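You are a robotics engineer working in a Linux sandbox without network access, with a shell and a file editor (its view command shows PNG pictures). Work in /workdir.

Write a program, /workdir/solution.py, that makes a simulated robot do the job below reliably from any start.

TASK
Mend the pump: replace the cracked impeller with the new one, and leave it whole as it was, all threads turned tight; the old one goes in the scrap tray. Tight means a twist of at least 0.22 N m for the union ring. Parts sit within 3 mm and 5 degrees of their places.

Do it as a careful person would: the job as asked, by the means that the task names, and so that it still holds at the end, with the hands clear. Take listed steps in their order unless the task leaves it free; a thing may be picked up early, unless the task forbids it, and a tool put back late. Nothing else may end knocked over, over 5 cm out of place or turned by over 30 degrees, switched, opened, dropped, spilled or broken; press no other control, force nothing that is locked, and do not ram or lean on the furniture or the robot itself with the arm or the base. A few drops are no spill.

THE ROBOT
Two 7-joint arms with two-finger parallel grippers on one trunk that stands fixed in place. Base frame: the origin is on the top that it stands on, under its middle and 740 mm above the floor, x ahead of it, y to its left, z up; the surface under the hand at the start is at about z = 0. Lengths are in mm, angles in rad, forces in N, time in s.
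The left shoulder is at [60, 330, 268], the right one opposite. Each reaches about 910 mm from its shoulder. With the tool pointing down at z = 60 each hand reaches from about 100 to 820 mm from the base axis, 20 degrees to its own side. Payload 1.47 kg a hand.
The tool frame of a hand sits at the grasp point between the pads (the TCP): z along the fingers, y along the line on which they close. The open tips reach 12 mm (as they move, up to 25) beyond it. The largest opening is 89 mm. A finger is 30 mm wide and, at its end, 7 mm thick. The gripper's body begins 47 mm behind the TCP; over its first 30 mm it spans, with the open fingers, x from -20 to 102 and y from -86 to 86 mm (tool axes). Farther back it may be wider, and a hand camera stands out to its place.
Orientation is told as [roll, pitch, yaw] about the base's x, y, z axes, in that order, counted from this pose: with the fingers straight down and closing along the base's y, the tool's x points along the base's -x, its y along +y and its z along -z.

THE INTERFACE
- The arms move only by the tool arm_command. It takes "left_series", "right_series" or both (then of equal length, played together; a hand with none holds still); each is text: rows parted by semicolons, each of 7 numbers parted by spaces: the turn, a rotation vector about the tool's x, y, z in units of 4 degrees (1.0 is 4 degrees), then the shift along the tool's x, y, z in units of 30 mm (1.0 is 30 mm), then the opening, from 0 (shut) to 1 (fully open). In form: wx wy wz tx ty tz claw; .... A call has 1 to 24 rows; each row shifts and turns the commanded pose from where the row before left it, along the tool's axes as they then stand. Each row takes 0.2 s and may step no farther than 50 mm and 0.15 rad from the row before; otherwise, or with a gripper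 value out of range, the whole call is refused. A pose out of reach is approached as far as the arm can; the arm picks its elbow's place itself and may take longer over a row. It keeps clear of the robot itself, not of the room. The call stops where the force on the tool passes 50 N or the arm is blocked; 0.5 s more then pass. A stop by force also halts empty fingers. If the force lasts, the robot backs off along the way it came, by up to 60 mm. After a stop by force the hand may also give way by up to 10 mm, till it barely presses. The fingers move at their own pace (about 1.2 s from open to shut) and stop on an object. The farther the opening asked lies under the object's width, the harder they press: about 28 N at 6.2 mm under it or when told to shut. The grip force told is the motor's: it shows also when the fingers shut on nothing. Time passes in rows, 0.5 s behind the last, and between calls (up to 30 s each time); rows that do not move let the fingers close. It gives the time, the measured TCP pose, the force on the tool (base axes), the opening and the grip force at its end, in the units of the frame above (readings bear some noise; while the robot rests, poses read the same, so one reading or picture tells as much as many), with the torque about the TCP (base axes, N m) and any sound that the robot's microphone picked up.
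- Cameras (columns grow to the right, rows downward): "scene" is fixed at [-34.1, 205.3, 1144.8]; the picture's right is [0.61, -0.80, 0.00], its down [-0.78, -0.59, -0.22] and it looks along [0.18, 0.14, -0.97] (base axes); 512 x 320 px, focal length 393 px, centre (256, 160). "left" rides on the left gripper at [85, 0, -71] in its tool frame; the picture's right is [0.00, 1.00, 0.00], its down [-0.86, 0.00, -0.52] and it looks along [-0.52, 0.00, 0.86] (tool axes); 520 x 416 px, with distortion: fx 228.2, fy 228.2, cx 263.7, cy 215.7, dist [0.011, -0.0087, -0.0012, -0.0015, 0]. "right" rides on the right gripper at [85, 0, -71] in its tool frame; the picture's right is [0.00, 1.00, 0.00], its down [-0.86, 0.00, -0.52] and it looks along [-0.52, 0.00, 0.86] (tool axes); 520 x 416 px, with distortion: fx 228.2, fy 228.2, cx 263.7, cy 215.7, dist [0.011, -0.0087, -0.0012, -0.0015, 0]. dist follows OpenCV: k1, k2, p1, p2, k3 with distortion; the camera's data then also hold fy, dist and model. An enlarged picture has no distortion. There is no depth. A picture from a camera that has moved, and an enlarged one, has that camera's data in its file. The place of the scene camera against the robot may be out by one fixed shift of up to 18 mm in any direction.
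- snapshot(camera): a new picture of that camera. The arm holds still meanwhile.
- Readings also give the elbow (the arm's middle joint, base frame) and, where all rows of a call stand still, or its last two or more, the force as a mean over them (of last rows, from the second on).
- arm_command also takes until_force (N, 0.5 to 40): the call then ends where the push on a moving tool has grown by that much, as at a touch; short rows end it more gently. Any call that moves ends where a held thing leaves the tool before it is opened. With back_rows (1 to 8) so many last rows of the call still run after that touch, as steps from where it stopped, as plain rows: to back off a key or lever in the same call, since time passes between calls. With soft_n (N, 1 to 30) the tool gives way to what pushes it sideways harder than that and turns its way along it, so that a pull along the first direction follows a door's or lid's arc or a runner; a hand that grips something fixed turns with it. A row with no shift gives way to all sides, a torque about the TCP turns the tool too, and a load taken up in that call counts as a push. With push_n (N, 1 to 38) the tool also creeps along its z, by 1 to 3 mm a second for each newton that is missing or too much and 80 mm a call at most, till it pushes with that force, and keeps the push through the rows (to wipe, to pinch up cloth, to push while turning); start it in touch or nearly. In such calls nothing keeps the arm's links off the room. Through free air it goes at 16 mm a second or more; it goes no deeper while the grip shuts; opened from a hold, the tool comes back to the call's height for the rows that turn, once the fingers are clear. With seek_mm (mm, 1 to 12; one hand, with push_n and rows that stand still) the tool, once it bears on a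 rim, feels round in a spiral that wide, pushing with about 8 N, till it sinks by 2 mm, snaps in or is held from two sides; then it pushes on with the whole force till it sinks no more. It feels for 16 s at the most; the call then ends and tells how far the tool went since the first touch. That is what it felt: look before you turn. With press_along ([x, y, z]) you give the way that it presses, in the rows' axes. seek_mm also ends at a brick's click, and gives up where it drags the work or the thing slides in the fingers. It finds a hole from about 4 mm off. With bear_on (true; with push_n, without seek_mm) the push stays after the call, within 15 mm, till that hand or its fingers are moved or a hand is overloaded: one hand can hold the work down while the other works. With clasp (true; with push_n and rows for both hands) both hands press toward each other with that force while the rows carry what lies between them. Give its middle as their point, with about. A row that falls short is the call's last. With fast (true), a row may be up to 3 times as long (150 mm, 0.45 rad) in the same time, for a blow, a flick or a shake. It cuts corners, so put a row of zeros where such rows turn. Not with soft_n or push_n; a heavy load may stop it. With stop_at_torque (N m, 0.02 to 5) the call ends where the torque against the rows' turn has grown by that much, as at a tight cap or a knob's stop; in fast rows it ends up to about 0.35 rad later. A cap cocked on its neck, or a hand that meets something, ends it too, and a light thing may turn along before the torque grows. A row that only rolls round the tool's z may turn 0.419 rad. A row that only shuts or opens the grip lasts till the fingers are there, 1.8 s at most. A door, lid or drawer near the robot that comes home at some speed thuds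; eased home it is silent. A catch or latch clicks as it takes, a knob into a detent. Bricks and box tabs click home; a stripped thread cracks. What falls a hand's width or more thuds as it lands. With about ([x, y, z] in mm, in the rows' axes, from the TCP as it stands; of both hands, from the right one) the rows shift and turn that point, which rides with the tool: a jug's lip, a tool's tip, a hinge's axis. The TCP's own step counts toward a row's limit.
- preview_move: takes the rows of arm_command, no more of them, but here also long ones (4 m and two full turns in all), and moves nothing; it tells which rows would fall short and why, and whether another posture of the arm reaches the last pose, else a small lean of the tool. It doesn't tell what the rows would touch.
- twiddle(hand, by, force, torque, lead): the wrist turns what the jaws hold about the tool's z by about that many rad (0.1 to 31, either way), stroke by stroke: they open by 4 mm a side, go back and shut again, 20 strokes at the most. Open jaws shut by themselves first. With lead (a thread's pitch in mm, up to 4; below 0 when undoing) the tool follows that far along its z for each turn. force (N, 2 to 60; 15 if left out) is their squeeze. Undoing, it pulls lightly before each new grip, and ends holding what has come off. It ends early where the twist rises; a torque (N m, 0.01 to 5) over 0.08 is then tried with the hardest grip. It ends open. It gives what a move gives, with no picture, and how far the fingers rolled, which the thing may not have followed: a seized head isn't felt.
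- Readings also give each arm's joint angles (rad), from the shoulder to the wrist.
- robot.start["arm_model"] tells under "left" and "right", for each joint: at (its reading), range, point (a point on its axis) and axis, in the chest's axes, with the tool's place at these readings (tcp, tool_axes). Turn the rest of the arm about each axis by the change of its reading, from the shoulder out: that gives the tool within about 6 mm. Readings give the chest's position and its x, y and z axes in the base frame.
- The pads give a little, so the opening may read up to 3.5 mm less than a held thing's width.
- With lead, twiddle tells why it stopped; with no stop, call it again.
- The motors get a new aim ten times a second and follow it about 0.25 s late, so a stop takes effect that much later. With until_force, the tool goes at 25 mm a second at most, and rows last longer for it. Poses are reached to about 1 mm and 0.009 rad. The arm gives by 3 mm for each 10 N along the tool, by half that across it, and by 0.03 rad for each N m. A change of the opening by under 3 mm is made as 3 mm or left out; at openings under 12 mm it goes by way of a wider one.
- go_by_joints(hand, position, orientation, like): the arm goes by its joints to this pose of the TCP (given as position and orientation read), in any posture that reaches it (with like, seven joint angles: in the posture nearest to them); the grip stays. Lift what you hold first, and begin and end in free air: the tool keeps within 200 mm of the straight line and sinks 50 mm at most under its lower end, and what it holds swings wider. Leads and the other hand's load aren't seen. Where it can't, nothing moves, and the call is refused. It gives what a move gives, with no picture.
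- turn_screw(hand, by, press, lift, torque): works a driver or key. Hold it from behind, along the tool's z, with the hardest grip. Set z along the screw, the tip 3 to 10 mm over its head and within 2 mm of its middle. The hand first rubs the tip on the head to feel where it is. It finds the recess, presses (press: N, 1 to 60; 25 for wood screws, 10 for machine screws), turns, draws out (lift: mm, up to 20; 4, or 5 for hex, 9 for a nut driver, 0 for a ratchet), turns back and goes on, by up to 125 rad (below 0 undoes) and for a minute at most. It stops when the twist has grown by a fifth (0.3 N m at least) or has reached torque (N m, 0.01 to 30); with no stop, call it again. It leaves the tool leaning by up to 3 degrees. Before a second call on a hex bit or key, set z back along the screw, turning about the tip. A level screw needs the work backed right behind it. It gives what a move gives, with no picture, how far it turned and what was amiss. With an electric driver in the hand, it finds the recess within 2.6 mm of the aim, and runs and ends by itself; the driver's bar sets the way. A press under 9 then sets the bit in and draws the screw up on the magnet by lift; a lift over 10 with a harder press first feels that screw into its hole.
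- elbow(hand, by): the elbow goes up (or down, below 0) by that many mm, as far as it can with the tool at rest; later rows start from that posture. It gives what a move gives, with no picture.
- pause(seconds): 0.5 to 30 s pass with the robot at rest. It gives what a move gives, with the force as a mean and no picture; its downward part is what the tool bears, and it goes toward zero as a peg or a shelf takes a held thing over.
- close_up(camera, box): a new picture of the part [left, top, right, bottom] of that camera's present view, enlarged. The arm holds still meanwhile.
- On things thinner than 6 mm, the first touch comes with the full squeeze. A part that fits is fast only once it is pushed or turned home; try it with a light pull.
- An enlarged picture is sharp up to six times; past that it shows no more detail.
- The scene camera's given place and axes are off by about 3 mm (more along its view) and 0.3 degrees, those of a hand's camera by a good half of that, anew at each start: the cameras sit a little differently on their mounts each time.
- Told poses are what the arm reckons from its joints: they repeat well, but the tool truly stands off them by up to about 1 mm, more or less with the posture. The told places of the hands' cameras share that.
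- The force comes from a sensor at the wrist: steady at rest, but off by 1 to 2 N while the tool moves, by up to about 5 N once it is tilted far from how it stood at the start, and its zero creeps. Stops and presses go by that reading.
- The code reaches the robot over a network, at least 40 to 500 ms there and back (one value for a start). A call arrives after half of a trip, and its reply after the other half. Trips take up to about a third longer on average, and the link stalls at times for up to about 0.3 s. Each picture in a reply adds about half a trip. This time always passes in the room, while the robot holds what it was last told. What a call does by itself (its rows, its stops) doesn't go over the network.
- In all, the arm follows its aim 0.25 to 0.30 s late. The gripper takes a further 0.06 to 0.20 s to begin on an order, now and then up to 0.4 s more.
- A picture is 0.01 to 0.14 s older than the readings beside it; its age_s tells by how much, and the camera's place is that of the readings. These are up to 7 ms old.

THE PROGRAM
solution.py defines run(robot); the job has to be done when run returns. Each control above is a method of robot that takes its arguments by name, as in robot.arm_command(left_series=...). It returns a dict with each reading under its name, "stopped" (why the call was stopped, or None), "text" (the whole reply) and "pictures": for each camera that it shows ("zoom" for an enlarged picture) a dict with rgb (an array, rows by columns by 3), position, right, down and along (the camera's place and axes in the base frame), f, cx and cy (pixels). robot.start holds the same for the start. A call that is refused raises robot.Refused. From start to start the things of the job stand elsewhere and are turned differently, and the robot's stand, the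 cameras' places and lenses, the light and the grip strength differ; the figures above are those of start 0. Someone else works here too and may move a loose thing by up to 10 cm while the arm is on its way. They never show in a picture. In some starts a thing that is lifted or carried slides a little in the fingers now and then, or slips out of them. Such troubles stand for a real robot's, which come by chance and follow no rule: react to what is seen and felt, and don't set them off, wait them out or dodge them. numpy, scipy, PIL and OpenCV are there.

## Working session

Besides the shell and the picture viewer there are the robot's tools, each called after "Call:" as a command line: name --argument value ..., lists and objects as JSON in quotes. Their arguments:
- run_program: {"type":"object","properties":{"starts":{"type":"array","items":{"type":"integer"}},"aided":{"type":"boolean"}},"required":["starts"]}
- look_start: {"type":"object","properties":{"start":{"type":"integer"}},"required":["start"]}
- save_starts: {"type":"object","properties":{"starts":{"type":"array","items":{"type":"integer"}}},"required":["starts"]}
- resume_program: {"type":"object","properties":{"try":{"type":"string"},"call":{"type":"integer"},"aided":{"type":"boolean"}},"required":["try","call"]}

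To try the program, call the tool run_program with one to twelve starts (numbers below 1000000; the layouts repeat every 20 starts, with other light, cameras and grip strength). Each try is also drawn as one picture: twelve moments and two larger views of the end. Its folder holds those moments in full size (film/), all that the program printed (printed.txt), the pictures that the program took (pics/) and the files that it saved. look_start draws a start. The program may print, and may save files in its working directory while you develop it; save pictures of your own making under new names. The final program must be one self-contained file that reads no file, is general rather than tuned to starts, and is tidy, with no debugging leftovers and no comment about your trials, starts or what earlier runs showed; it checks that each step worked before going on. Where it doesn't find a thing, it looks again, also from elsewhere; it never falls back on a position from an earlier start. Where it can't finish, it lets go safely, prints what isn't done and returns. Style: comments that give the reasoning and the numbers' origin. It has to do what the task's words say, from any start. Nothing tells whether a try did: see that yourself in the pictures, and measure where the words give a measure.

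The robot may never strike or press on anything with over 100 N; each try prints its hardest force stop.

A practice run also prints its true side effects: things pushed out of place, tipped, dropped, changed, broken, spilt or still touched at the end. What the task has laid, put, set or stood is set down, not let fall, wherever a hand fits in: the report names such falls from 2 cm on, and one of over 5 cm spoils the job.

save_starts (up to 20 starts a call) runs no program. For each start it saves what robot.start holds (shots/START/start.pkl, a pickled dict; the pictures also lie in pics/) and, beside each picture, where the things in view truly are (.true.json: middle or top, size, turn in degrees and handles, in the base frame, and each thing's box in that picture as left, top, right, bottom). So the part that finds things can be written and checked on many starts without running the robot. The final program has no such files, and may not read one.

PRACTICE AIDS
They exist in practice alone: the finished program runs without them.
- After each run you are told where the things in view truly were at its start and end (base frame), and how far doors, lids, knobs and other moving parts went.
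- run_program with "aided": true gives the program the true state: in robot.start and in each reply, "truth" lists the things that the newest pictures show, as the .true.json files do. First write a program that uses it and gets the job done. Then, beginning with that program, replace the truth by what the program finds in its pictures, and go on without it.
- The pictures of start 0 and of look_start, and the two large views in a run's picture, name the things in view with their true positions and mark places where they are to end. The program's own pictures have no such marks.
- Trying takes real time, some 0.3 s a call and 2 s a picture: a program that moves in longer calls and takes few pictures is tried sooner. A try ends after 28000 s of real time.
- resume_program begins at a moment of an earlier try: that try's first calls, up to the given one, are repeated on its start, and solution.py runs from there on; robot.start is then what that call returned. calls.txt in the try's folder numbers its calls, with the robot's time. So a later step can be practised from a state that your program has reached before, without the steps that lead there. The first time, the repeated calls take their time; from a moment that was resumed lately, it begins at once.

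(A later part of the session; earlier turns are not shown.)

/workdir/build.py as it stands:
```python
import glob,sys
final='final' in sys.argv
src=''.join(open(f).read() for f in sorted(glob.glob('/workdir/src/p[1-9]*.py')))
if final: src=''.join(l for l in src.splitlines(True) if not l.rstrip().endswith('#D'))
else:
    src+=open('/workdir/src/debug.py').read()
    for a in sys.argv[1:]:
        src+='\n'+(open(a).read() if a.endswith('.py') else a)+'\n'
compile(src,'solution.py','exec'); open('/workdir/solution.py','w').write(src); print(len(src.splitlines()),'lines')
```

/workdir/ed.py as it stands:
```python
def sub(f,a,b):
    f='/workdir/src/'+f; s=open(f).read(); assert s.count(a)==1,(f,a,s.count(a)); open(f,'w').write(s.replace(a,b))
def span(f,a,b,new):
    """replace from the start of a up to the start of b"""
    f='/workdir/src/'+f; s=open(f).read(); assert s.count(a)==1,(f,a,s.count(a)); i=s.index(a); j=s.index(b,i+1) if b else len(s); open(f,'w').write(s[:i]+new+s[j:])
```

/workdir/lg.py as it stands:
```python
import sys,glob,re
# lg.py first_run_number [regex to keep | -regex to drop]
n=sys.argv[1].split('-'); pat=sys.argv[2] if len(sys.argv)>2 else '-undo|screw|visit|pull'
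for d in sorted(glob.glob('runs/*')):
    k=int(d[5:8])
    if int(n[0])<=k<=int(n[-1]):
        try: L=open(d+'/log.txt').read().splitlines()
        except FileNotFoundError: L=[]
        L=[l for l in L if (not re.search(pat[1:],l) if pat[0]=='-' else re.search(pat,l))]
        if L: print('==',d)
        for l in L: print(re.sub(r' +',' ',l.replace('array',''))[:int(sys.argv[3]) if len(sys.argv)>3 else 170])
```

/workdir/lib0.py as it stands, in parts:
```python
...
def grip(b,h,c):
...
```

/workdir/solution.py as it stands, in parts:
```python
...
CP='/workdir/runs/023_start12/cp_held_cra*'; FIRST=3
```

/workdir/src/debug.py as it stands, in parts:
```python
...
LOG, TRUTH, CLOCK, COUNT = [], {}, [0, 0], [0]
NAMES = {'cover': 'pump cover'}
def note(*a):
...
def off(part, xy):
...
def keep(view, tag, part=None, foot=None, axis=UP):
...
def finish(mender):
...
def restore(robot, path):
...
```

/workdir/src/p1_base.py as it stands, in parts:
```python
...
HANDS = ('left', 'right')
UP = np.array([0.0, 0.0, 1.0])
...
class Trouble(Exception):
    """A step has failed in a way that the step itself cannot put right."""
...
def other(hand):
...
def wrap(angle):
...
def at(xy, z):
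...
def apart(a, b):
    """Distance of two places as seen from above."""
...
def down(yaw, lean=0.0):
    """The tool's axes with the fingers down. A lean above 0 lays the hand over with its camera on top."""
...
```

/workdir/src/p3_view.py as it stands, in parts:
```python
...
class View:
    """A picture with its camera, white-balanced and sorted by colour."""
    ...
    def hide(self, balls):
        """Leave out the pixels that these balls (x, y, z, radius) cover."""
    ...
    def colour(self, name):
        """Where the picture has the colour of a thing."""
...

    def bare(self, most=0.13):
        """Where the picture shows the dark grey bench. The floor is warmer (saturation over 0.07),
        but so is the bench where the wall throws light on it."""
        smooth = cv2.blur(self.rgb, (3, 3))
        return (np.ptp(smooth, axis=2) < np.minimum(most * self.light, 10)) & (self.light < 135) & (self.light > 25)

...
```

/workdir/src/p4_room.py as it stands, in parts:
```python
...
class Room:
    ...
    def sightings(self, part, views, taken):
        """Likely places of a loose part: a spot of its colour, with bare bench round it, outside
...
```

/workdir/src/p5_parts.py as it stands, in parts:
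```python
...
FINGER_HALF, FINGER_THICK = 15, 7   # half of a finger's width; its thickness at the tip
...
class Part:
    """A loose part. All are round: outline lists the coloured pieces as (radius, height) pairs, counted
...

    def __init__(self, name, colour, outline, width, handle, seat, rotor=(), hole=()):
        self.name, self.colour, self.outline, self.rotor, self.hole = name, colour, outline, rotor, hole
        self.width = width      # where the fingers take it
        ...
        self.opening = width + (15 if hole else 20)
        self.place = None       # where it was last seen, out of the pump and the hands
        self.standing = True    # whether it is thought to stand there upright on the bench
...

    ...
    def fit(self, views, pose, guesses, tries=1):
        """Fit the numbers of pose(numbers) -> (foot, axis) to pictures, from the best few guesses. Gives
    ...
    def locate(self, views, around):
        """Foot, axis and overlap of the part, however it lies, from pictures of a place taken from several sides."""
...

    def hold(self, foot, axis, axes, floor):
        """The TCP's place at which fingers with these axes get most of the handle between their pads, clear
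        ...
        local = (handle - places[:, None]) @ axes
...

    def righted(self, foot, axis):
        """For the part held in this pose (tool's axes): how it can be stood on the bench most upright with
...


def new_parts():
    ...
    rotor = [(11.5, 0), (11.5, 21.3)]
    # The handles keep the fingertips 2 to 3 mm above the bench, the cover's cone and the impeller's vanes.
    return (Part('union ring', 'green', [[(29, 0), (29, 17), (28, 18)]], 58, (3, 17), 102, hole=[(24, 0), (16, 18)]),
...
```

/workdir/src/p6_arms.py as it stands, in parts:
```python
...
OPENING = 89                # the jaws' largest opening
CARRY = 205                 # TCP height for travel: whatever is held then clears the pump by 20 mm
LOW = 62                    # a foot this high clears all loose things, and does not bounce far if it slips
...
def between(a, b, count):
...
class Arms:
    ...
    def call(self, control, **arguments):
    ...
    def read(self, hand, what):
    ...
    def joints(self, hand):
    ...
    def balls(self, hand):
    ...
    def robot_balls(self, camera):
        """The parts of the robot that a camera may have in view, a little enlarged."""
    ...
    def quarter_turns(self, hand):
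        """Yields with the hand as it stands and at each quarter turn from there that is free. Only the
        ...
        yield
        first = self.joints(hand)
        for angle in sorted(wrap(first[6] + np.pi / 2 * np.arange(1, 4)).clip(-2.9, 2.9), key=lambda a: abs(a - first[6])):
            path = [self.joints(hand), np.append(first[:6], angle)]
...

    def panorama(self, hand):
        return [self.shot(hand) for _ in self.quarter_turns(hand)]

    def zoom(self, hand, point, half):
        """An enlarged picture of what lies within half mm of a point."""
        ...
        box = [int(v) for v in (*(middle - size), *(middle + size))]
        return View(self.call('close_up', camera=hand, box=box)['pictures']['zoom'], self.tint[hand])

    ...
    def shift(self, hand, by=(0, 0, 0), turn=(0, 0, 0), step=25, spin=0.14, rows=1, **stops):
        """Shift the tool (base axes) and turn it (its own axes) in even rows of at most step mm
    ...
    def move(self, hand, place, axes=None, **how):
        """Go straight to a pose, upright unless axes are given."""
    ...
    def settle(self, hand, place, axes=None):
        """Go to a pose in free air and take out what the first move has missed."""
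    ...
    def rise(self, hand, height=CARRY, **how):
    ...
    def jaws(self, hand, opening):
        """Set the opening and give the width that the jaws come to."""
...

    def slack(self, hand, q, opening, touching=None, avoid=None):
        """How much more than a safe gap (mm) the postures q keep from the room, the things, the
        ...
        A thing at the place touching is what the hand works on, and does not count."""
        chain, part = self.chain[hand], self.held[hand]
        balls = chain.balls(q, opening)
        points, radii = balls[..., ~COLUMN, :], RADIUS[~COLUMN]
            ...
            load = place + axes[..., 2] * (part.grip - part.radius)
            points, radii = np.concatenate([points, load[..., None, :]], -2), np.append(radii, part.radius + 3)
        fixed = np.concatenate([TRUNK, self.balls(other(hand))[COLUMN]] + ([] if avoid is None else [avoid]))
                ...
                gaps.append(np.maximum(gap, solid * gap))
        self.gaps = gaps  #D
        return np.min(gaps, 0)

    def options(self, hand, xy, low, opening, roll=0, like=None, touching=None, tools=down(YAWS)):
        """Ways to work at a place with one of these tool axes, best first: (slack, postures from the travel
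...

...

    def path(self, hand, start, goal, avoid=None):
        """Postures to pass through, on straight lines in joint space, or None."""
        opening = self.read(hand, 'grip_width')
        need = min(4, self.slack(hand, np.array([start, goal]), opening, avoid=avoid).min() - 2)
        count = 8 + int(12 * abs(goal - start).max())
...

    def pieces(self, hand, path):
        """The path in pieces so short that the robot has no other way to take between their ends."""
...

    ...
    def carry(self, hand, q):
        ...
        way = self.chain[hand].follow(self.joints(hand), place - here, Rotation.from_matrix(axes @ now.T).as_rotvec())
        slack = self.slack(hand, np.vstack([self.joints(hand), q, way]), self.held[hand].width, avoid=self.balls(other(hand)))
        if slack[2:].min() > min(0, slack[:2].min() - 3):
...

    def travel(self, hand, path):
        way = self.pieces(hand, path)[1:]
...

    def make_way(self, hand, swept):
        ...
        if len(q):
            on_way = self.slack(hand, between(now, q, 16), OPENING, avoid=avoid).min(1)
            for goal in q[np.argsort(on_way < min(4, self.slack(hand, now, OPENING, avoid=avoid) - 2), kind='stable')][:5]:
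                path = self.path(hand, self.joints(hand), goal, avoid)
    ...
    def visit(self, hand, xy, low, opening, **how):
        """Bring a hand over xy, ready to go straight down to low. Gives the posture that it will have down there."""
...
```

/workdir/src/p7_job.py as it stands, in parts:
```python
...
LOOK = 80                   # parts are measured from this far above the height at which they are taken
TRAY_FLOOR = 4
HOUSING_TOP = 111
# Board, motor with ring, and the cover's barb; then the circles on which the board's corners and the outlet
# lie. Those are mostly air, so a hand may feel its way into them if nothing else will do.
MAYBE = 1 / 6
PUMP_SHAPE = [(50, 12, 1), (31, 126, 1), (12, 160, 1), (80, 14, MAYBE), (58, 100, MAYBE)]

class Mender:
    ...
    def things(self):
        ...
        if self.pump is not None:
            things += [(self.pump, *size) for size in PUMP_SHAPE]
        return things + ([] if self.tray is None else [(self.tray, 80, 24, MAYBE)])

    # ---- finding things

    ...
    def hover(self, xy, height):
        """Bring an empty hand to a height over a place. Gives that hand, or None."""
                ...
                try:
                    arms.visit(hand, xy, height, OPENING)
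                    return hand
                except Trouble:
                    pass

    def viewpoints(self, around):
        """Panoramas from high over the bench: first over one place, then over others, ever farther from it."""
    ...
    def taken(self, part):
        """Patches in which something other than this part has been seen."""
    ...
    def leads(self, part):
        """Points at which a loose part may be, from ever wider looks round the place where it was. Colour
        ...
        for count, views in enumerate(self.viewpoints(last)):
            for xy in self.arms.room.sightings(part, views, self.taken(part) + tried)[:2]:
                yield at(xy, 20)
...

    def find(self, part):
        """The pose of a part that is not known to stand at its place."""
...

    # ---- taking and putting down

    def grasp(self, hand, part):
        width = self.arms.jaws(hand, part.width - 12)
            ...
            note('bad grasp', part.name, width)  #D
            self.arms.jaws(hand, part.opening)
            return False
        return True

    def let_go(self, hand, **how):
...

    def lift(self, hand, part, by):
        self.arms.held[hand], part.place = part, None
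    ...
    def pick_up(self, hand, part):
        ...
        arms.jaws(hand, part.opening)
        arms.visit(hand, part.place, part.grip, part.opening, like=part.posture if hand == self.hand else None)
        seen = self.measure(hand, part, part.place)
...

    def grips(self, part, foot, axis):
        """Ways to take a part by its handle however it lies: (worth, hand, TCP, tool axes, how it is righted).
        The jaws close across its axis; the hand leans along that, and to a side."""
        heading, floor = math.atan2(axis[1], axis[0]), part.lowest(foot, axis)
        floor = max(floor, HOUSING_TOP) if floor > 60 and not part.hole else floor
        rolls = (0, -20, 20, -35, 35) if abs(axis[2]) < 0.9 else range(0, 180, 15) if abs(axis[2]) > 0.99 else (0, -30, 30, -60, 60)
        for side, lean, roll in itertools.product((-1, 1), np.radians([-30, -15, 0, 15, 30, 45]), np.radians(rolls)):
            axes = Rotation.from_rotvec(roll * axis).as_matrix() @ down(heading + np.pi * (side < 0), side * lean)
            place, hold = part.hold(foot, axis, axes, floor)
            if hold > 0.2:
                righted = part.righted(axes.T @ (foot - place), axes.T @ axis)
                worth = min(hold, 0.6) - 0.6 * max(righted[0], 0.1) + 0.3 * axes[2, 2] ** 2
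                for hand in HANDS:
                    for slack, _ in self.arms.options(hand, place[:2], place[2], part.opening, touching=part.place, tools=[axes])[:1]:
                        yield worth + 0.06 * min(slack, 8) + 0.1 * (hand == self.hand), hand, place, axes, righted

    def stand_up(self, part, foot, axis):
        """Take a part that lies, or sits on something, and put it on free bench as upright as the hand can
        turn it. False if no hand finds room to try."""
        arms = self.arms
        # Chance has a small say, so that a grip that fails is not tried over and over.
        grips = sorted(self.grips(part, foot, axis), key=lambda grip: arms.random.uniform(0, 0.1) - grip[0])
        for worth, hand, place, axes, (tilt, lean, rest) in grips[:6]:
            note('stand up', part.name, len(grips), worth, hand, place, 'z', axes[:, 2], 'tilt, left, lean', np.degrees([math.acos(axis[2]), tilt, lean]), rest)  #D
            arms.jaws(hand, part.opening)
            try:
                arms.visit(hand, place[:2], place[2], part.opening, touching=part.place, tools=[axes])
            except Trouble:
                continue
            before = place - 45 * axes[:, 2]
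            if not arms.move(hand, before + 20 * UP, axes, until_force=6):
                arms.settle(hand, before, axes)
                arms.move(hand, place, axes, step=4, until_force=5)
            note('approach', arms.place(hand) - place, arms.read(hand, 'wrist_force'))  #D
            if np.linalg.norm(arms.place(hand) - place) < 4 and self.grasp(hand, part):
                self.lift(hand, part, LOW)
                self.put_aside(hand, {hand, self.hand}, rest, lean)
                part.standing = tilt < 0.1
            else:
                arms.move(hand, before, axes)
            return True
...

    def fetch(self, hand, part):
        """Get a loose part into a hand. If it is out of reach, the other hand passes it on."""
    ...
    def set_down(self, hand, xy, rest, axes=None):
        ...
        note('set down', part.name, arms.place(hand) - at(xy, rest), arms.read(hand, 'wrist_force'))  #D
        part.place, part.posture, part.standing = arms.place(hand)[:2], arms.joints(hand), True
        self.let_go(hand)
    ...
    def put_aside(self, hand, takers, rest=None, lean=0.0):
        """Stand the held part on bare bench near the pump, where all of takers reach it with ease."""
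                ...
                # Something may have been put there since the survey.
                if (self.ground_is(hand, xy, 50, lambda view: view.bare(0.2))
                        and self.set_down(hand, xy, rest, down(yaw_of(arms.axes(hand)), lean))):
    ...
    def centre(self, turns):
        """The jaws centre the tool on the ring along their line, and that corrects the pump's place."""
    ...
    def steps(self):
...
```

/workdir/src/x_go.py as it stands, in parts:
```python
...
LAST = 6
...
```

View /tmp/m.png

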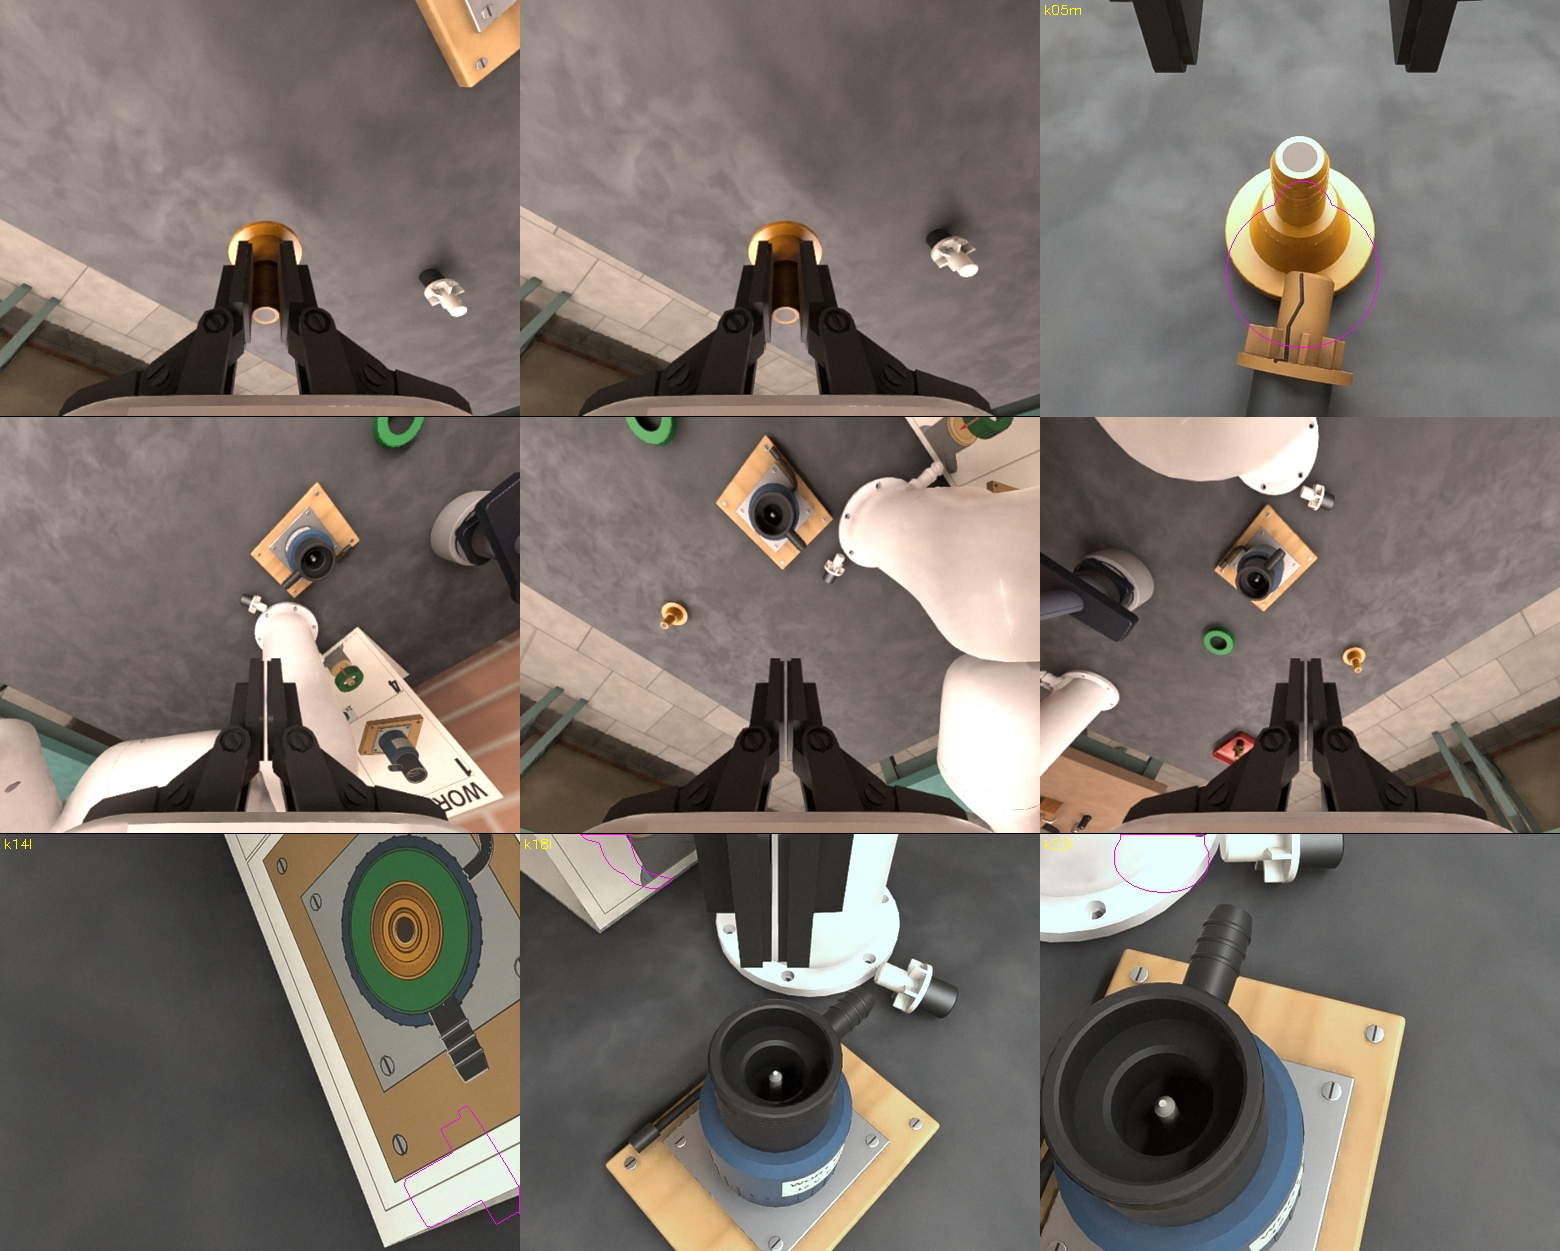

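```bash
cd /workdir && cat > /tmp/e2.py <<'E'
import sys; sys.path.insert(0,'/workdir')
from ed import *
# ---- arms
span('p6_arms.py',"    def slack(self, hand","        chain, part = self.chain[hand], self.held[hand]\n        balls",
'''    def gaps(self, hand, q, opening, touching=None, avoid=None):
        """How much more than a safe gap (mm) the postures q keep from each of: the bench, the room, the trunk
        with the other arm's column and the balls in avoid, the arm itself, its joints' limits, and the things.
        A thing at the place touching is what the hand works on, and does not count."""
''')
sub('p6_arms.py',"np.append(radii, part.radius + 3)","np.append(radii, part.radius + 10)")
span('p6_arms.py',"        self.gaps = gaps  #D","    def options(",
'''        return np.stack(gaps, -1)

    def slack(self, *arguments, **options):
        return self.gaps(*arguments, **options).min(-1)

    def spare(self, hand, ends, q, avoid=None):
        """The slack of postures on a way, where no gap needs to be wider than at the ends of that way."""
        opening = self.read(hand, 'grip_width')
        need = np.minimum(4, self.gaps(hand, np.array(ends), opening, avoid=avoid).min(0) - 2)
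        return (self.gaps(hand, q, opening, avoid=avoid) - need).min(-1)

''')
span('p6_arms.py',"        opening = self.read(hand, 'grip_width')\n        need = min(4, self.slack","    def pieces(",
'''        ends, count = [start, goal], 8 + int(12 * abs(goal - start).max())
        if self.spare(hand, ends, between(start, goal, count), avoid).min() > 0:
            return ends
        for spread in (0.15, 0.3, 0.5, 0.8, 1.1):
            vias = start + (goal - start) * self.random.uniform(0.2, 0.8, (150, 1)) + self.random.normal(0, spread, (150, 7))
            vias = vias[self.spare(hand, ends, vias, avoid) > 8][:40]
            if len(vias):
                legs = np.concatenate([between(start, vias, count), between(vias, goal, count)], 1)
                length = np.linalg.norm(vias - start, axis=1) + np.linalg.norm(vias - goal, axis=1)
                clear = self.spare(hand, ends, legs, avoid).min(1) > 0
                if clear.any():
                    return [start, vias[clear][length[clear].argmin()], goal]

''')
span('p6_arms.py',"        slack = self.slack(hand, np.vstack([self.joints(hand), q, way])","    def travel(",
'''        if self.spare(hand, [self.joints(hand), q], way, self.balls(other(hand))).min() > -3:
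            return self.move(hand, place, axes, step=20)

''')
sub('p6_arms.py',"""            on_way = self.slack(hand, between(now, q, 16), OPENING, avoid=avoid).min(1)
            for goal in q[np.argsort(on_way < min(4, self.slack(hand, now, OPENING, avoid=avoid) - 2), kind='stable')][:5]:""",
"""            blocked = self.spare(hand, [now], between(now, q, 16), avoid).min(1) < 0
            for goal in q[np.argsort(blocked, kind='stable')][:5]:""")
span('p6_arms.py',"        first = self.joints(hand)\n","    def panorama(",
'''        first = self.joints(hand)[6]
        for angle in sorted(wrap(first + np.pi / 2 * np.arange(1, 4)).clip(-2.9, 2.9), key=lambda a: abs(a - first)):
            path = [self.joints(hand), np.append(self.joints(hand)[:6], angle)]
            if not self.room or self.spare(hand, path[:1], between(*path, 30), self.balls(other(hand))).min() > -4:
                self.travel(hand, path)
                yield

''')
sub('p6_arms.py',"        return View(self.call('close_up', camera=hand, box=box)['pictures']['zoom'], self.tint[hand])",
"""        view = View(self.call('close_up', camera=hand, box=box)['pictures']['zoom'], self.tint[hand])
        view.hide(self.robot_balls(hand))
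        return view""")
# ---- view
sub('p3_view.py',"def bare(self, most=0.13):","def bare(self, most=0.13, lightest=135):")
sub('p3_view.py',"& (self.light < 135) & (self.light > 25)","& (self.light < lightest) & (self.light > 25)")
# ---- parts
span('p5_parts.py',"    def __init__(self, name","        self.place = None",
'''    def __init__(self, name, colour, outline, handles, seat, rotor=(), hole=()):
        self.name, self.colour, self.outline, self.rotor, self.hole = name, colour, outline, rotor, hole
        self.handles = handles  # where fingers can take it: (from height, to height, width); the first is the usual one
        self.seat = seat        # its foot's height in the whole pump
        self.radius, self.height = np.concatenate(outline).max(0)
        self.tips = 21 if hole else 25      # how far past the TCP the fingertips reach when they hold it
        self.grip = handles[0][0] + self.tips       # the TCP's height over its foot
        self.width = handles[0][2]
        self.play = 15 if hole else 20      # by which the jaws are opened wider than what they are to take
        self.opening = self.width + self.play
''')
span('p5_parts.py',"    def hold(self, foot","    def righted(",
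'''    def hold(self, foot, axis, handle, axes, floor):
        """The TCP's place at which fingers with these axes get most of a handle between their pads, clear
        of the floor and the part's wider pieces; and how good that hold is, from 0 to 1."""
        low, high, width = handle
        line = foot + np.linspace(low, high, 12)[:, None] * axis
        places = line.mean(0) - np.mgrid[-25:26, 0:1, 0:30].reshape(3, -1).T @ axes.T
        local = (line - places[:, None]) @ axes
        depth = np.minimum(FINGER_HALF + 2 - abs(local[..., 0]), self.tips - local[..., 2])
        edges = places[:, None] + [(x, 0, self.tips - z) for x in (-FINGER_HALF, FINGER_HALF) for z in range(0, 50, 4)] @ axes.T
        clear = edges[..., 2] - abs(axes[2, 1]) * ((width + self.play) / 2 + FINGER_THICK) > floor + 1.5
        if width < 2 * self.radius:
            height = (edges - foot) @ axis
            clear &= (height > low) | (np.linalg.norm(edges - foot - height[..., None] * axis, axis=-1) > self.radius + 2)
        worth = (depth / 6).clip(0, 1).mean(1) * clear.all(1) - 0.002 * abs(local[..., 0].mean(1))
        return places[worth.argmax()], worth.max()

''')
span('p5_parts.py',"    # The handles keep",None,
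'''    # The usual handles keep the fingertips 2 to 3 mm above the bench, the cover's cone and the impeller's vanes.
    stem_or_disc = [(34, 47, 14), (21, 24, 32)]
    return (Part('union ring', 'green', [[(29, 0), (29, 17), (28, 18)]], [(3, 17, 58)], 102, hole=[(24, 0), (16, 18)]),
            Part('cover', 'brass', cover, [(28, 50, 14.7), (5, 8.5, 47)], 106),
            Part('cracked impeller', 'brass', impeller, stem_or_disc, 78, rotor),
            Part('new impeller', 'white', impeller, stem_or_disc, 78, rotor))
''')
# ---- job
sub('p7_job.py',"""# Board, motor with ring, and the cover's barb; then the circles on which the board's corners and the outlet
# lie. Those are mostly air, so a hand may feel its way into them if nothing else will do.""",
"""# Board, and motor with housing; then the circles on which the board's corners and the outlet lie.
# Those are mostly air, so a hand may feel its way into them if nothing else will do.""")
sub('p7_job.py',"(31, 126, 1), (12, 160, 1), (80","(31, 126, 1), (80")
sub('p7_job.py',"""            things += [(self.pump, *size) for size in PUMP_SHAPE]
""","""            things += [(self.pump, *size) for size in PUMP_SHAPE]
            if self.cover.place is None and self.cover not in self.arms.held.values():
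                things.append((self.pump, 12, self.cover.seat + self.cover.height, 1))
""")
sub('p7_job.py',"""                try:
                    arms.visit(hand, xy, height, OPENING)
                    return hand
                except Trouble:
                    pass
""","""                with contextlib.suppress(Trouble):
                    arms.visit(hand, xy, height, OPENING)
                    arms.jaws(hand, OPENING)
                    return hand
""")
span('p7_job.py',"    def find(self, part):","    # ---- taking and putting down",
'''    def hide_others(self, view, part):
        """Leave out the loose parts that have the same colour as this one."""
        view.hide([(*p.place, p.height / 2 if p.standing else p.radius, p.radius + (6 if p.standing else 13))
                   for p in self.parts if p is not part and p.place is not None and p.colour == part.colour])

    def inspect(self, part, point):
        """The pose of the part if close pictures from several sides show it near a point, or None."""
        arms = self.arms
        for _ in range(2):
            hand = self.hover(point[:2], CARRY)
            if not hand:
                return None
            views = [arms.zoom(hand, point, 70) for _ in arms.quarter_turns(hand)]
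            for view in views:
                view.hide([(*self.pump, z, 30) for z in (30, 60, 90) if point[2] < HOUSING_TOP])
                self.hide_others(view, part)
            foot, axis, overlap = part.locate(views, point)
            middle, lowest = foot + axis * part.height / 2, part.lowest(foot, axis)
            note('locate', part.name, point, foot, axis, 'low', lowest, 'ov', overlap, off(part, middle[:2]), [keep(v, 'l', part, foot, axis) for v in views][0])  #D
            # Something has to bear it: the bench, the tray, the pump's board or the pump itself.
            out = apart(middle, self.pump)
            if overlap < 0.45 or not -9 < lowest < (150 if out < 45 else 24 if out < 90 else 13):
                return None
            if apart(middle, point) < 40:
                break
            point = middle
        if overlap < part.likely:
            return None
        if lowest < 8:                      # heights are less sure than that it rests on the bench
            foot[2] -= lowest - TRAY_FLOOR * (apart(middle, self.tray) < 45)
        part.place = middle[:2]
        return foot, axis

    def find(self, part):
        """The pose of a part that is not known to stand at its place."""
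        for point in self.leads(part):
            pose = self.inspect(part, point)
            if pose:
                return pose
        raise Trouble(f'the {part.name} is nowhere to be found')

    def measure(self, hand, part, xy, foot=0):
        """The place of an upright part near xy, from a close picture taken straight over it; or None."""
        arms = self.arms
        for spread in (30, 6, 6):
            arms.move(hand, at(xy, foot + part.grip + LOOK))
            view = arms.zoom(hand, at(xy, foot + part.height / 2), part.radius + spread + 8)
            self.hide_others(view, part)
            if foot and part is self.ring:      # the cover's barb hides some of it
                view.shown &= ~ndimage.binary_dilation(view.colour('brass'), iterations=2)
            guesses = xy + np.mgrid[-spread:spread + 1:6, -spread:spread + 1:6].reshape(2, -1).T
            seen, _, overlap = part.fit([view], lambda numbers: (at(numbers, foot), UP), guesses)
            seen = (seen - arms.axes(hand) @ self.bias[hand])[:2]
            note('measure', part.name, seen, round(overlap, 2), 'off', off(part, seen), keep(view, 'm', part, at(seen, foot)))  #D
            if overlap < 0.45:
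                return None
            if apart(seen, xy) < 4 or apart(seen, xy) > 25:
                break
            xy = seen
        return seen if overlap > part.likely else None

''')
sub('p5_parts.py',"        self.place = None ","        self.likely = 0.55 if colour == 'white' else 0.72     # the least overlap of its outline with a picture of it\n        self.place = None ")
span('p7_job.py',"    def grasp(self, hand","    def lift(",
'''    def grasp(self, hand, part, width=None):
        """Shut the jaws with their full force, and open them again unless they stop at the part's width."""
        width = width or part.width
        if abs(self.arms.jaws(hand, part.width - 12) - width) < 3.5:
            return True
        note('bad grasp', part.name, self.arms.read(hand, 'grip_width'))  #D
        self.arms.jaws(hand, width + part.play)
        return False

    def let_go(self, hand, **how):
        arms = self.arms
        part, arms.held[hand] = arms.held[hand], None
        arms.jaws(hand, arms.read(hand, 'grip_width') + part.play)
        arms.rise(hand, **how)

''')
sub('p7_job.py',"like=part.posture if hand == self.hand else None)","like=like if hand == self.hand else None)")
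sub('p7_job.py',"""        arms.jaws(hand, part.opening)
        arms.visit(hand, part.place,""","""        arms.jaws(hand, part.opening)
        # In the posture in which it was set down, or else near that at the pump: the arm swings round while it is empty.
        like = self.posture if part.posture is None else part.posture
        arms.visit(hand, part.place,""")
sub('p7_job.py',"part.place, part.posture, part.standing = arms.place(hand)[:2], arms.joints(hand), True",
 "part.place, part.standing = arms.place(hand)[:2], True\n        part.posture = arms.joints(hand) if hand == self.hand and arms.axes(hand)[2, 2] < -0.99 else None")
sub('p7_job.py',"view.bare(0.2))","view.bare(0.2, 180))")
span('p7_job.py',"    def grips(self, part","    def fetch(",
'''    def grips(self, part, foot, axis):
        """Ways to take a part however it lies: (worth, hand, TCP, tool axes, width, how it is then righted).
        The jaws close across its axis; the hand leans along that, and rolls round it."""
        heading, floor = math.atan2(axis[1], axis[0]), part.lowest(foot, axis)
        floor = max(floor, HOUSING_TOP) if floor > 60 and not part.hole else floor
        rolls = np.radians([0, -20, 20, -35, 35] if abs(axis[2]) < 0.9 else [0, -30, 30, -60, 60, 90])
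        for handle, side, lean, roll in itertools.product(part.handles, (-1, 1), np.radians(range(-45, 46, 15)), rolls):
            axes = Rotation.from_rotvec(roll * axis).as_matrix() @ down(heading + np.pi * (side < 0), side * lean)
            place, hold = part.hold(foot, axis, handle, axes, floor)
            if hold > 0.2:
                righted = part.righted(axes.T @ (foot - place), axes.T @ axis)
                worth = min(hold, 0.6) - 0.6 * max(righted[0], 0.1) + 0.3 * axes[2, 2] ** 2 - 0.25 * (handle[2] > part.width)
                for hand in HANDS:
                    options = self.arms.options(hand, place[:2], place[2], handle[2] + part.play, touching=part.place, tools=[axes])
                    for slack, _ in options[:1]:
                        yield worth + 0.08 * min(slack, 8) + 0.1 * (hand == self.hand), hand, place, axes, handle[2], righted

    def stand_up(self, part, foot, axis):
        """Take a part that lies, or sits on something, and put it on free bench as upright as the hand can
        turn it. False if no hand finds room to try."""
        arms = self.arms
        # Chance has a small say, so that a grip that fails is not tried over and over.
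        grips = sorted(self.grips(part, foot, axis), key=lambda grip: arms.random.uniform(0, 0.1) - grip[0])
        for worth, hand, place, axes, width, (tilt, lean, rest) in grips[:6]:
            note('stand up', part.name, len(grips), worth, hand, place, 'z', axes[:, 2], 'w', width, 'tilt, left, lean', np.degrees([math.acos(axis[2]), tilt, lean]), rest)  #D
            arms.jaws(hand, width + part.play)
            try:
                arms.visit(hand, place[:2], place[2], width + part.play, touching=part.place, tools=[axes])
            except Trouble:
                continue
            before = place - 45 * axes[:, 2]
            if not arms.move(hand, before + 20 * UP, axes, until_force=6):
                arms.settle(hand, before, axes)
                arms.move(hand, place, axes, step=4, until_force=5)
            note('approach', arms.place(hand) - place, arms.read(hand, 'wrist_force'))  #D
            if np.linalg.norm(arms.place(hand) - place) < 4 and self.grasp(hand, part, width):
                self.lift(hand, part, LOW)
                self.put_aside(hand, {hand, self.hand}, rest, lean)
                part.standing = tilt < 0.1
            else:
                arms.shift(hand, -30 * axes[:, 2])
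            return True
        return False

''')
sub('p7_job.py',"""            for xy in self.arms.room.sightings(part, views, self.taken(part) + tried)[:2]:""",
"""            dump('views', (views, self.taken(part) + tried, part.name, TRUTH.get(NAMES.get(part.name, part.name))))  #D
            for xy in self.arms.room.sightings(part, views, self.taken(part) + tried)[:2]:""")
open('/workdir/src/debug.py','a').write('''def dump(name, thing):
    import gzip
    views, rest = thing[0], thing[1:]
    small = [dict(rgb=v.rgb.clip(0, 255).astype(np.uint8), position=v.eye, right=v.axes[0], down=v.axes[1], along=v.axes[2], f=v.f, cx=v.centre[0], cy=v.centre[1], shown=v.shown) for v in views]
    pickle.dump((small, *rest), gzip.open(f'{name}_{CLOCK[1]}.gz', 'wb', 1))
''')
E
python /tmp/e2.py && ls runs/024_start12/cp* && cat > src/x_lost.py <<'E'
def run(robot):
    m = restore(robot, CP); a = m.arms
    a.held = dict.fromkeys(HANDS); a.state = robot.start; a.aim = {h: a.pose(h) for h in HANDS}
    part = getattr(m, PART); part.place, part.standing = a.place(m.hand)[:2], False
    try:
        for name, step in m.steps()[FIRST:LAST + 1]: step()
        print('done')
    except Trouble as e:
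        print('Stopped', e)
    finish(m)
E
python build.py src/x_lost.py "CP='/workdir/runs/024_start12/cp_held_new*'; PART='new'; FIRST=4; LAST=4"
```

```text
runs/024_start12/cp_held_cra_140.gz
runs/024_start12/cp_held_cra_251.gz
runs/024_start12/cp_held_new_275.gz
1542 lines
```

Call:
resume_program --try "024_start12" --call 280 --aided true

```text
start 12: the program ran to its end; ended at 618 s after 65 calls; force stops 0; side effects: hb impeller old was dropped, not set down; picture: runs/025_start12/film.png
truly, at the start (base frame, mm): new impeller middle [313.0, 430.0, 24.0], turned -3.0 degrees; pump cover middle [160.0, 200.0, 133.0], turned 90.0 degrees; union ring middle [160.0, 200.0, 111.0], turned 90.0 degrees; scrap top [445.0, -260.0, 4.0], turned 89.0 degrees
truly, at the end (base frame, mm): pump cover middle [384.0, 111.0, 27.0], turned 159.0 degrees; union ring middle [195.0, 14.0, 9.0], turned -169.0 degrees; cracked impeller middle [447.0, 126.0, 16.0], turned -105.0 degrees; scrap top [445.0, -260.0, 4.0], turned 89.0 degrees; leaflet middle [-144.0, 425.0, 133.0], turned 94.0 degrees
Stopped the new impeller lies where no hand can take it
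calls 339 time 616.6
```

```bash
cd /workdir && python lg.py 25 '-undo|screw|pull' 220; ls runs/025_start12; python mont.py /tmp/m.png 4 runs/025_start12/k*l.jpg
```

```text
== runs/025_start12
276 512 visit left [196.5 256.4] slack 66.65 [ 2.27 -1.62 -0.38 2.41 -0.52 2.28 1.15] 3
283 524 travel ended None [-0.25 0.1 -0.01 0.03 0.04 -0.12 -0.22]
290 534 visit left [-50. 530.] slack 57.96 [-1.73 -0.94 -0.29 2.8 -0.24 1.27 -1.57] 3
303 557 locate new impeller [-50. 530. 20.] [-77.74 474.59 35.89] [-0.56 0.11 0.82] low 29.29 ov 0.56 (([-58.26, 27.3 ]), 76) k01l
303 557 visit left [-40. 590.] slack 51.35 [-1.66 -0.69 -0.25 2.68 -0.17 1.14 2.41] 2
312 572 locate new impeller [-40. 590. 20.] [-115.55 630.54 36.68] [0.99 0.07 0.13] low 23.55 ov 0.51 (([-58.8 , 182.16]), 76) k05l
312 572 visit left [159.96 199.96] slack 35.58 [ 1.07 -1.25 -0.12 2.92 -0.11 1.47 -0.52] 2
325 595 locate new impeller [159.96 199.96 125. ] [195.37 191.27 164.71] [ 0.82 0.5 -0.28] low 142.66 ov 0.35 (([ 248.05, -246.72]), 76) k09l
325 595 visit left [206.02 180.49] slack 47.57 [ 0.85 -1. -0.05 2.84 -0.04 1.3 2.41] 2
334 609 locate new impeller [206.02 180.49 30. ] [212.4 184.13 -5.23] [-0.55 -0.35 0.76] low -12.74 ov 0.42 (([ 232.2 , -274.32]), 76) k13l
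334 609 visit left [179.43 246.02] slack 35.71 [ 1.24 -1.47 -0.4 2.92 -0.4 1.68 0.1 ] 2
338 617 refused it found no way there; nothing moved
339 617 locate new impeller [179.43 246.02 30. ] [197.43 248.27 72.09] [ 0. -1. -0.02] low 55.63 ov 0.59 (([ 230.53, -225.72]), 76) k17l
calls.txt
film
film.png
k01l.jpg
k01l.pkl
k02l.jpg
k02l.pkl
k03l.jpg
k03l.pkl
k04l.jpg
k04l.pkl
k05l.jpg
k05l.pkl
k06l.jpg
k06l.pkl
k07l.jpg
k07l.pkl
k08l.jpg
k08l.pkl
k09l.jpg
k09l.pkl
k10l.jpg
k10l.pkl
k11l.jpg
k11l.pkl
k12l.jpg
k12l.pkl
k13l.jpg
k13l.pkl
k14l.jpg
k14l.pkl
k15l.jpg
k15l.pkl
k16l.jpg
k16l.pkl
k17l.jpg
k17l.pkl
k18l.jpg
k18l.pkl
log.txt
pics
printed.txt
solution.py
trace.txt
views_290.gz
```

View /tmp/m.png

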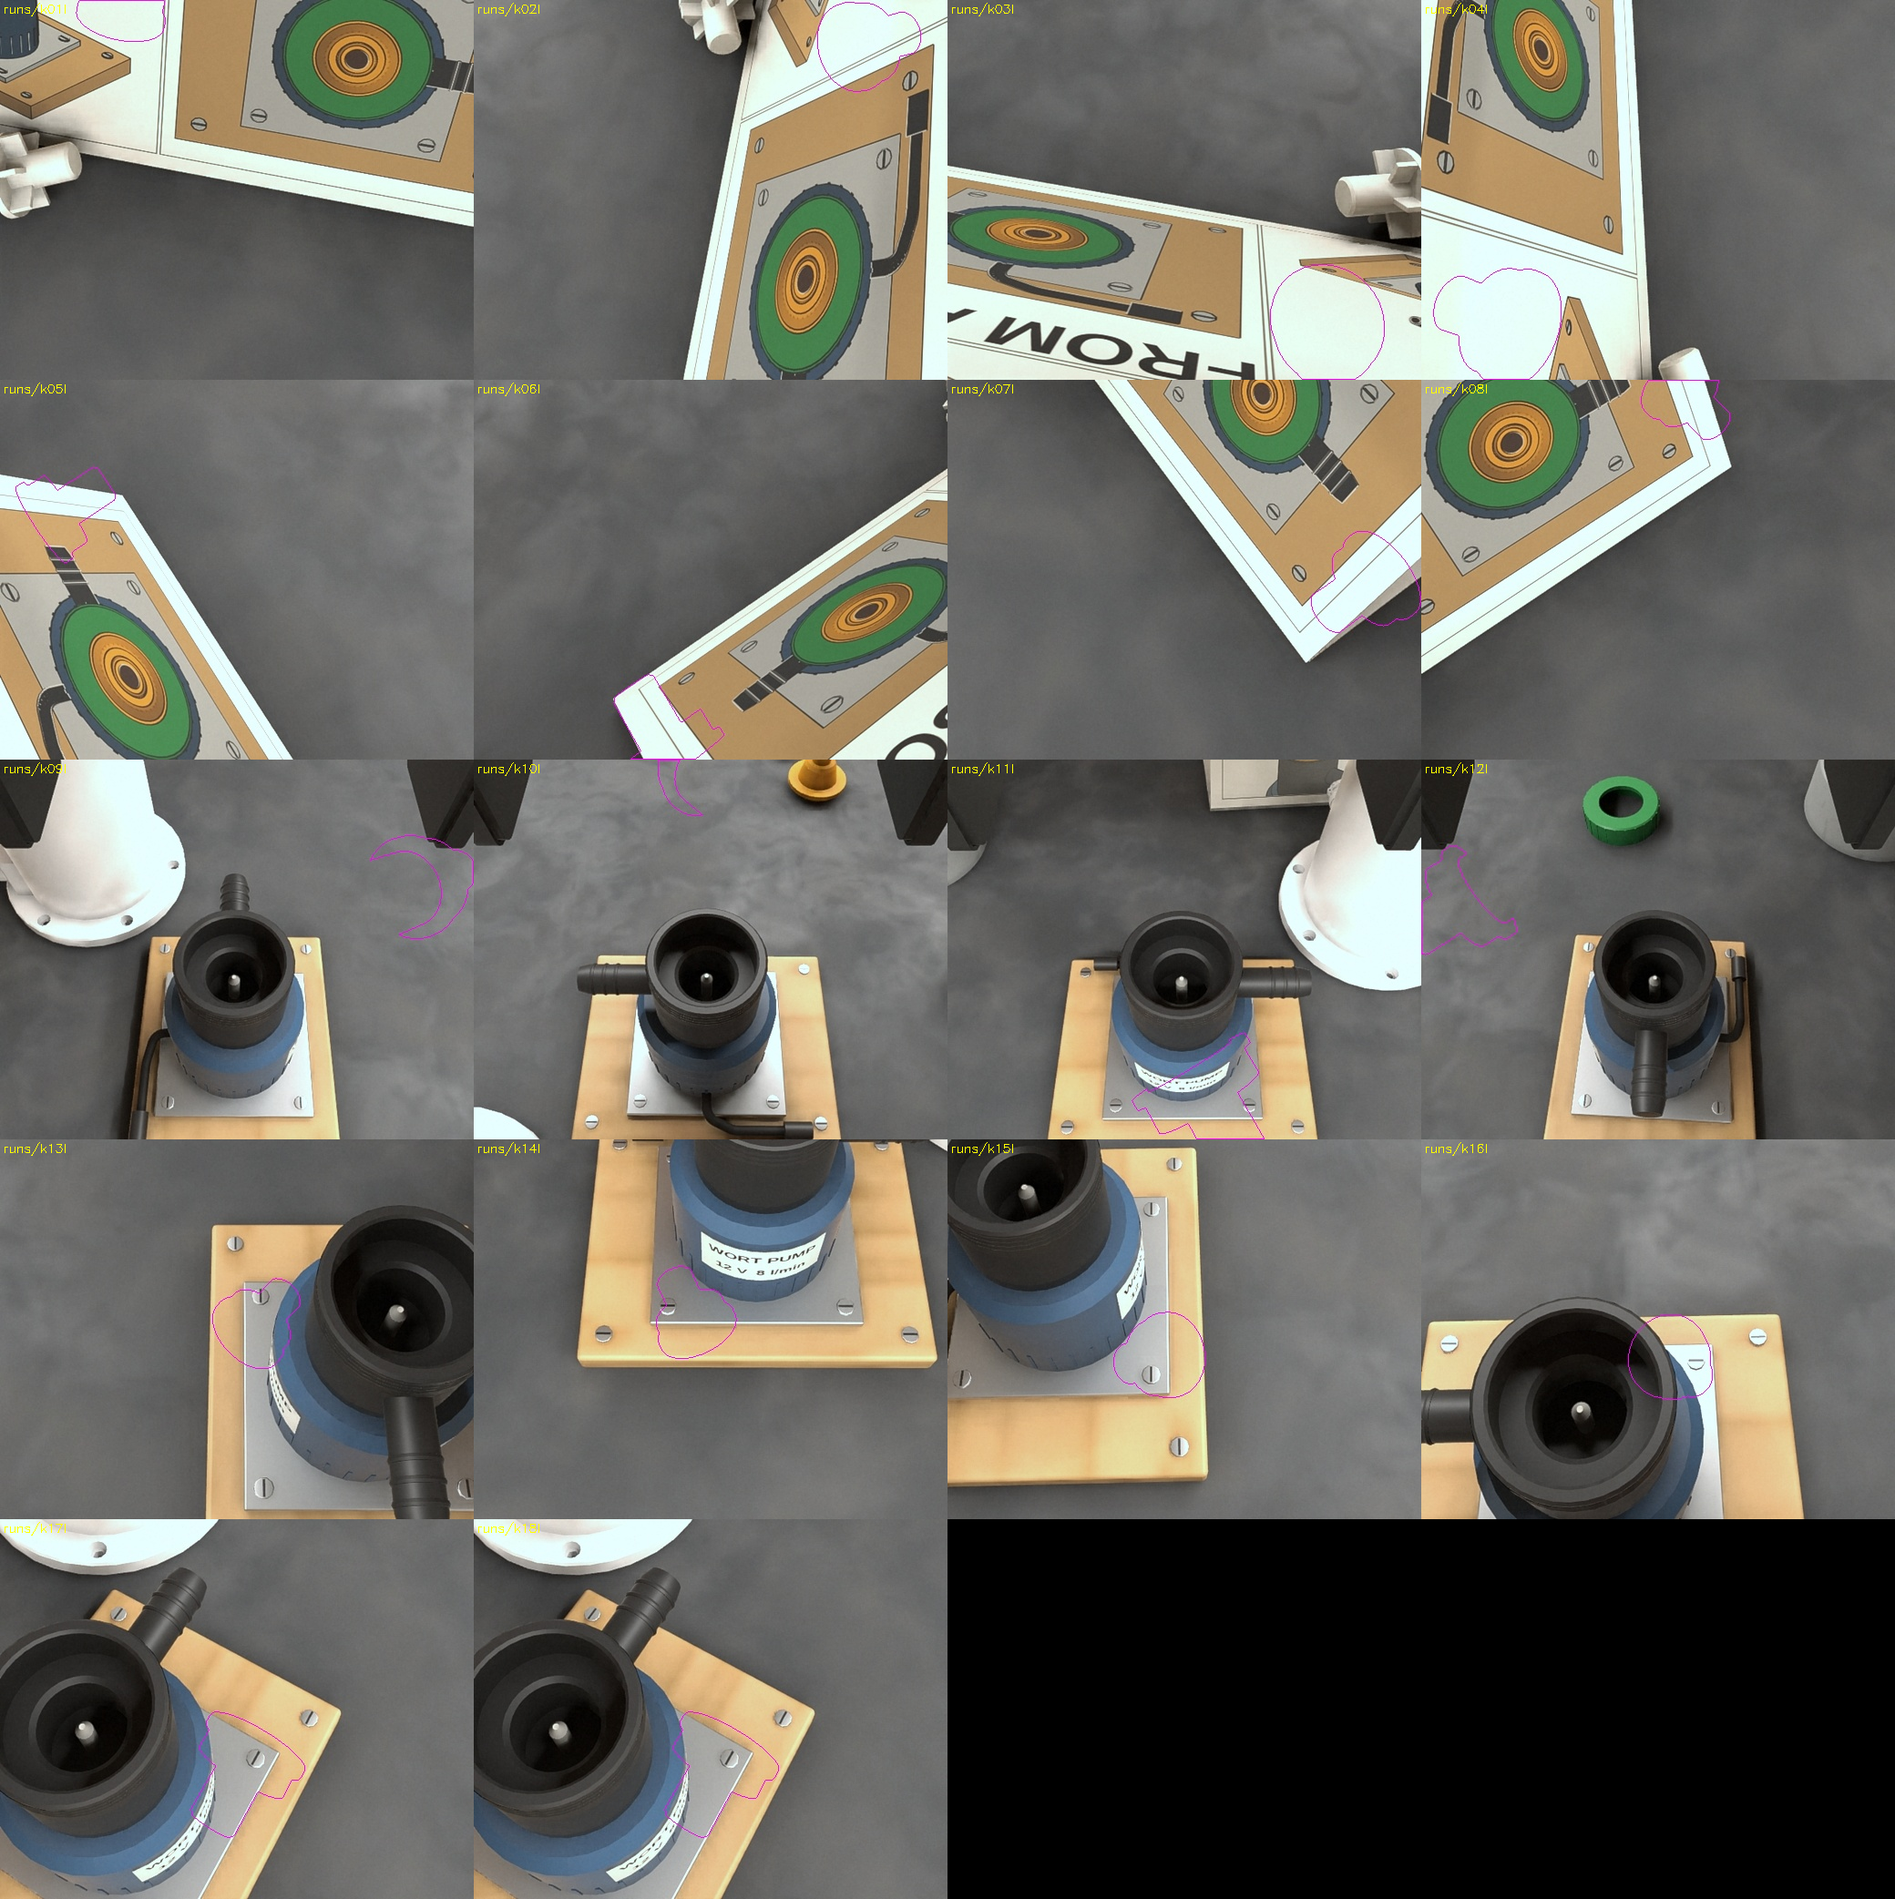

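```bash
cd /workdir && cat > /tmp/e3.py <<'E'
import sys; sys.path.insert(0,'/workdir')
from ed import *
sub('p7_job.py',"            if overlap < 0.45 or not -9 < lowest < (150 if out < 45 else 24 if out < 90 else 13):\n",
"            borne = 70 < lowest < 135 if out < 35 else -9 < lowest < (24 if out < 90 else 13)\n            if overlap < 0.45 or not borne:\n")
E
python /tmp/e3.py; python build.py
```

```text
1529 lines
```

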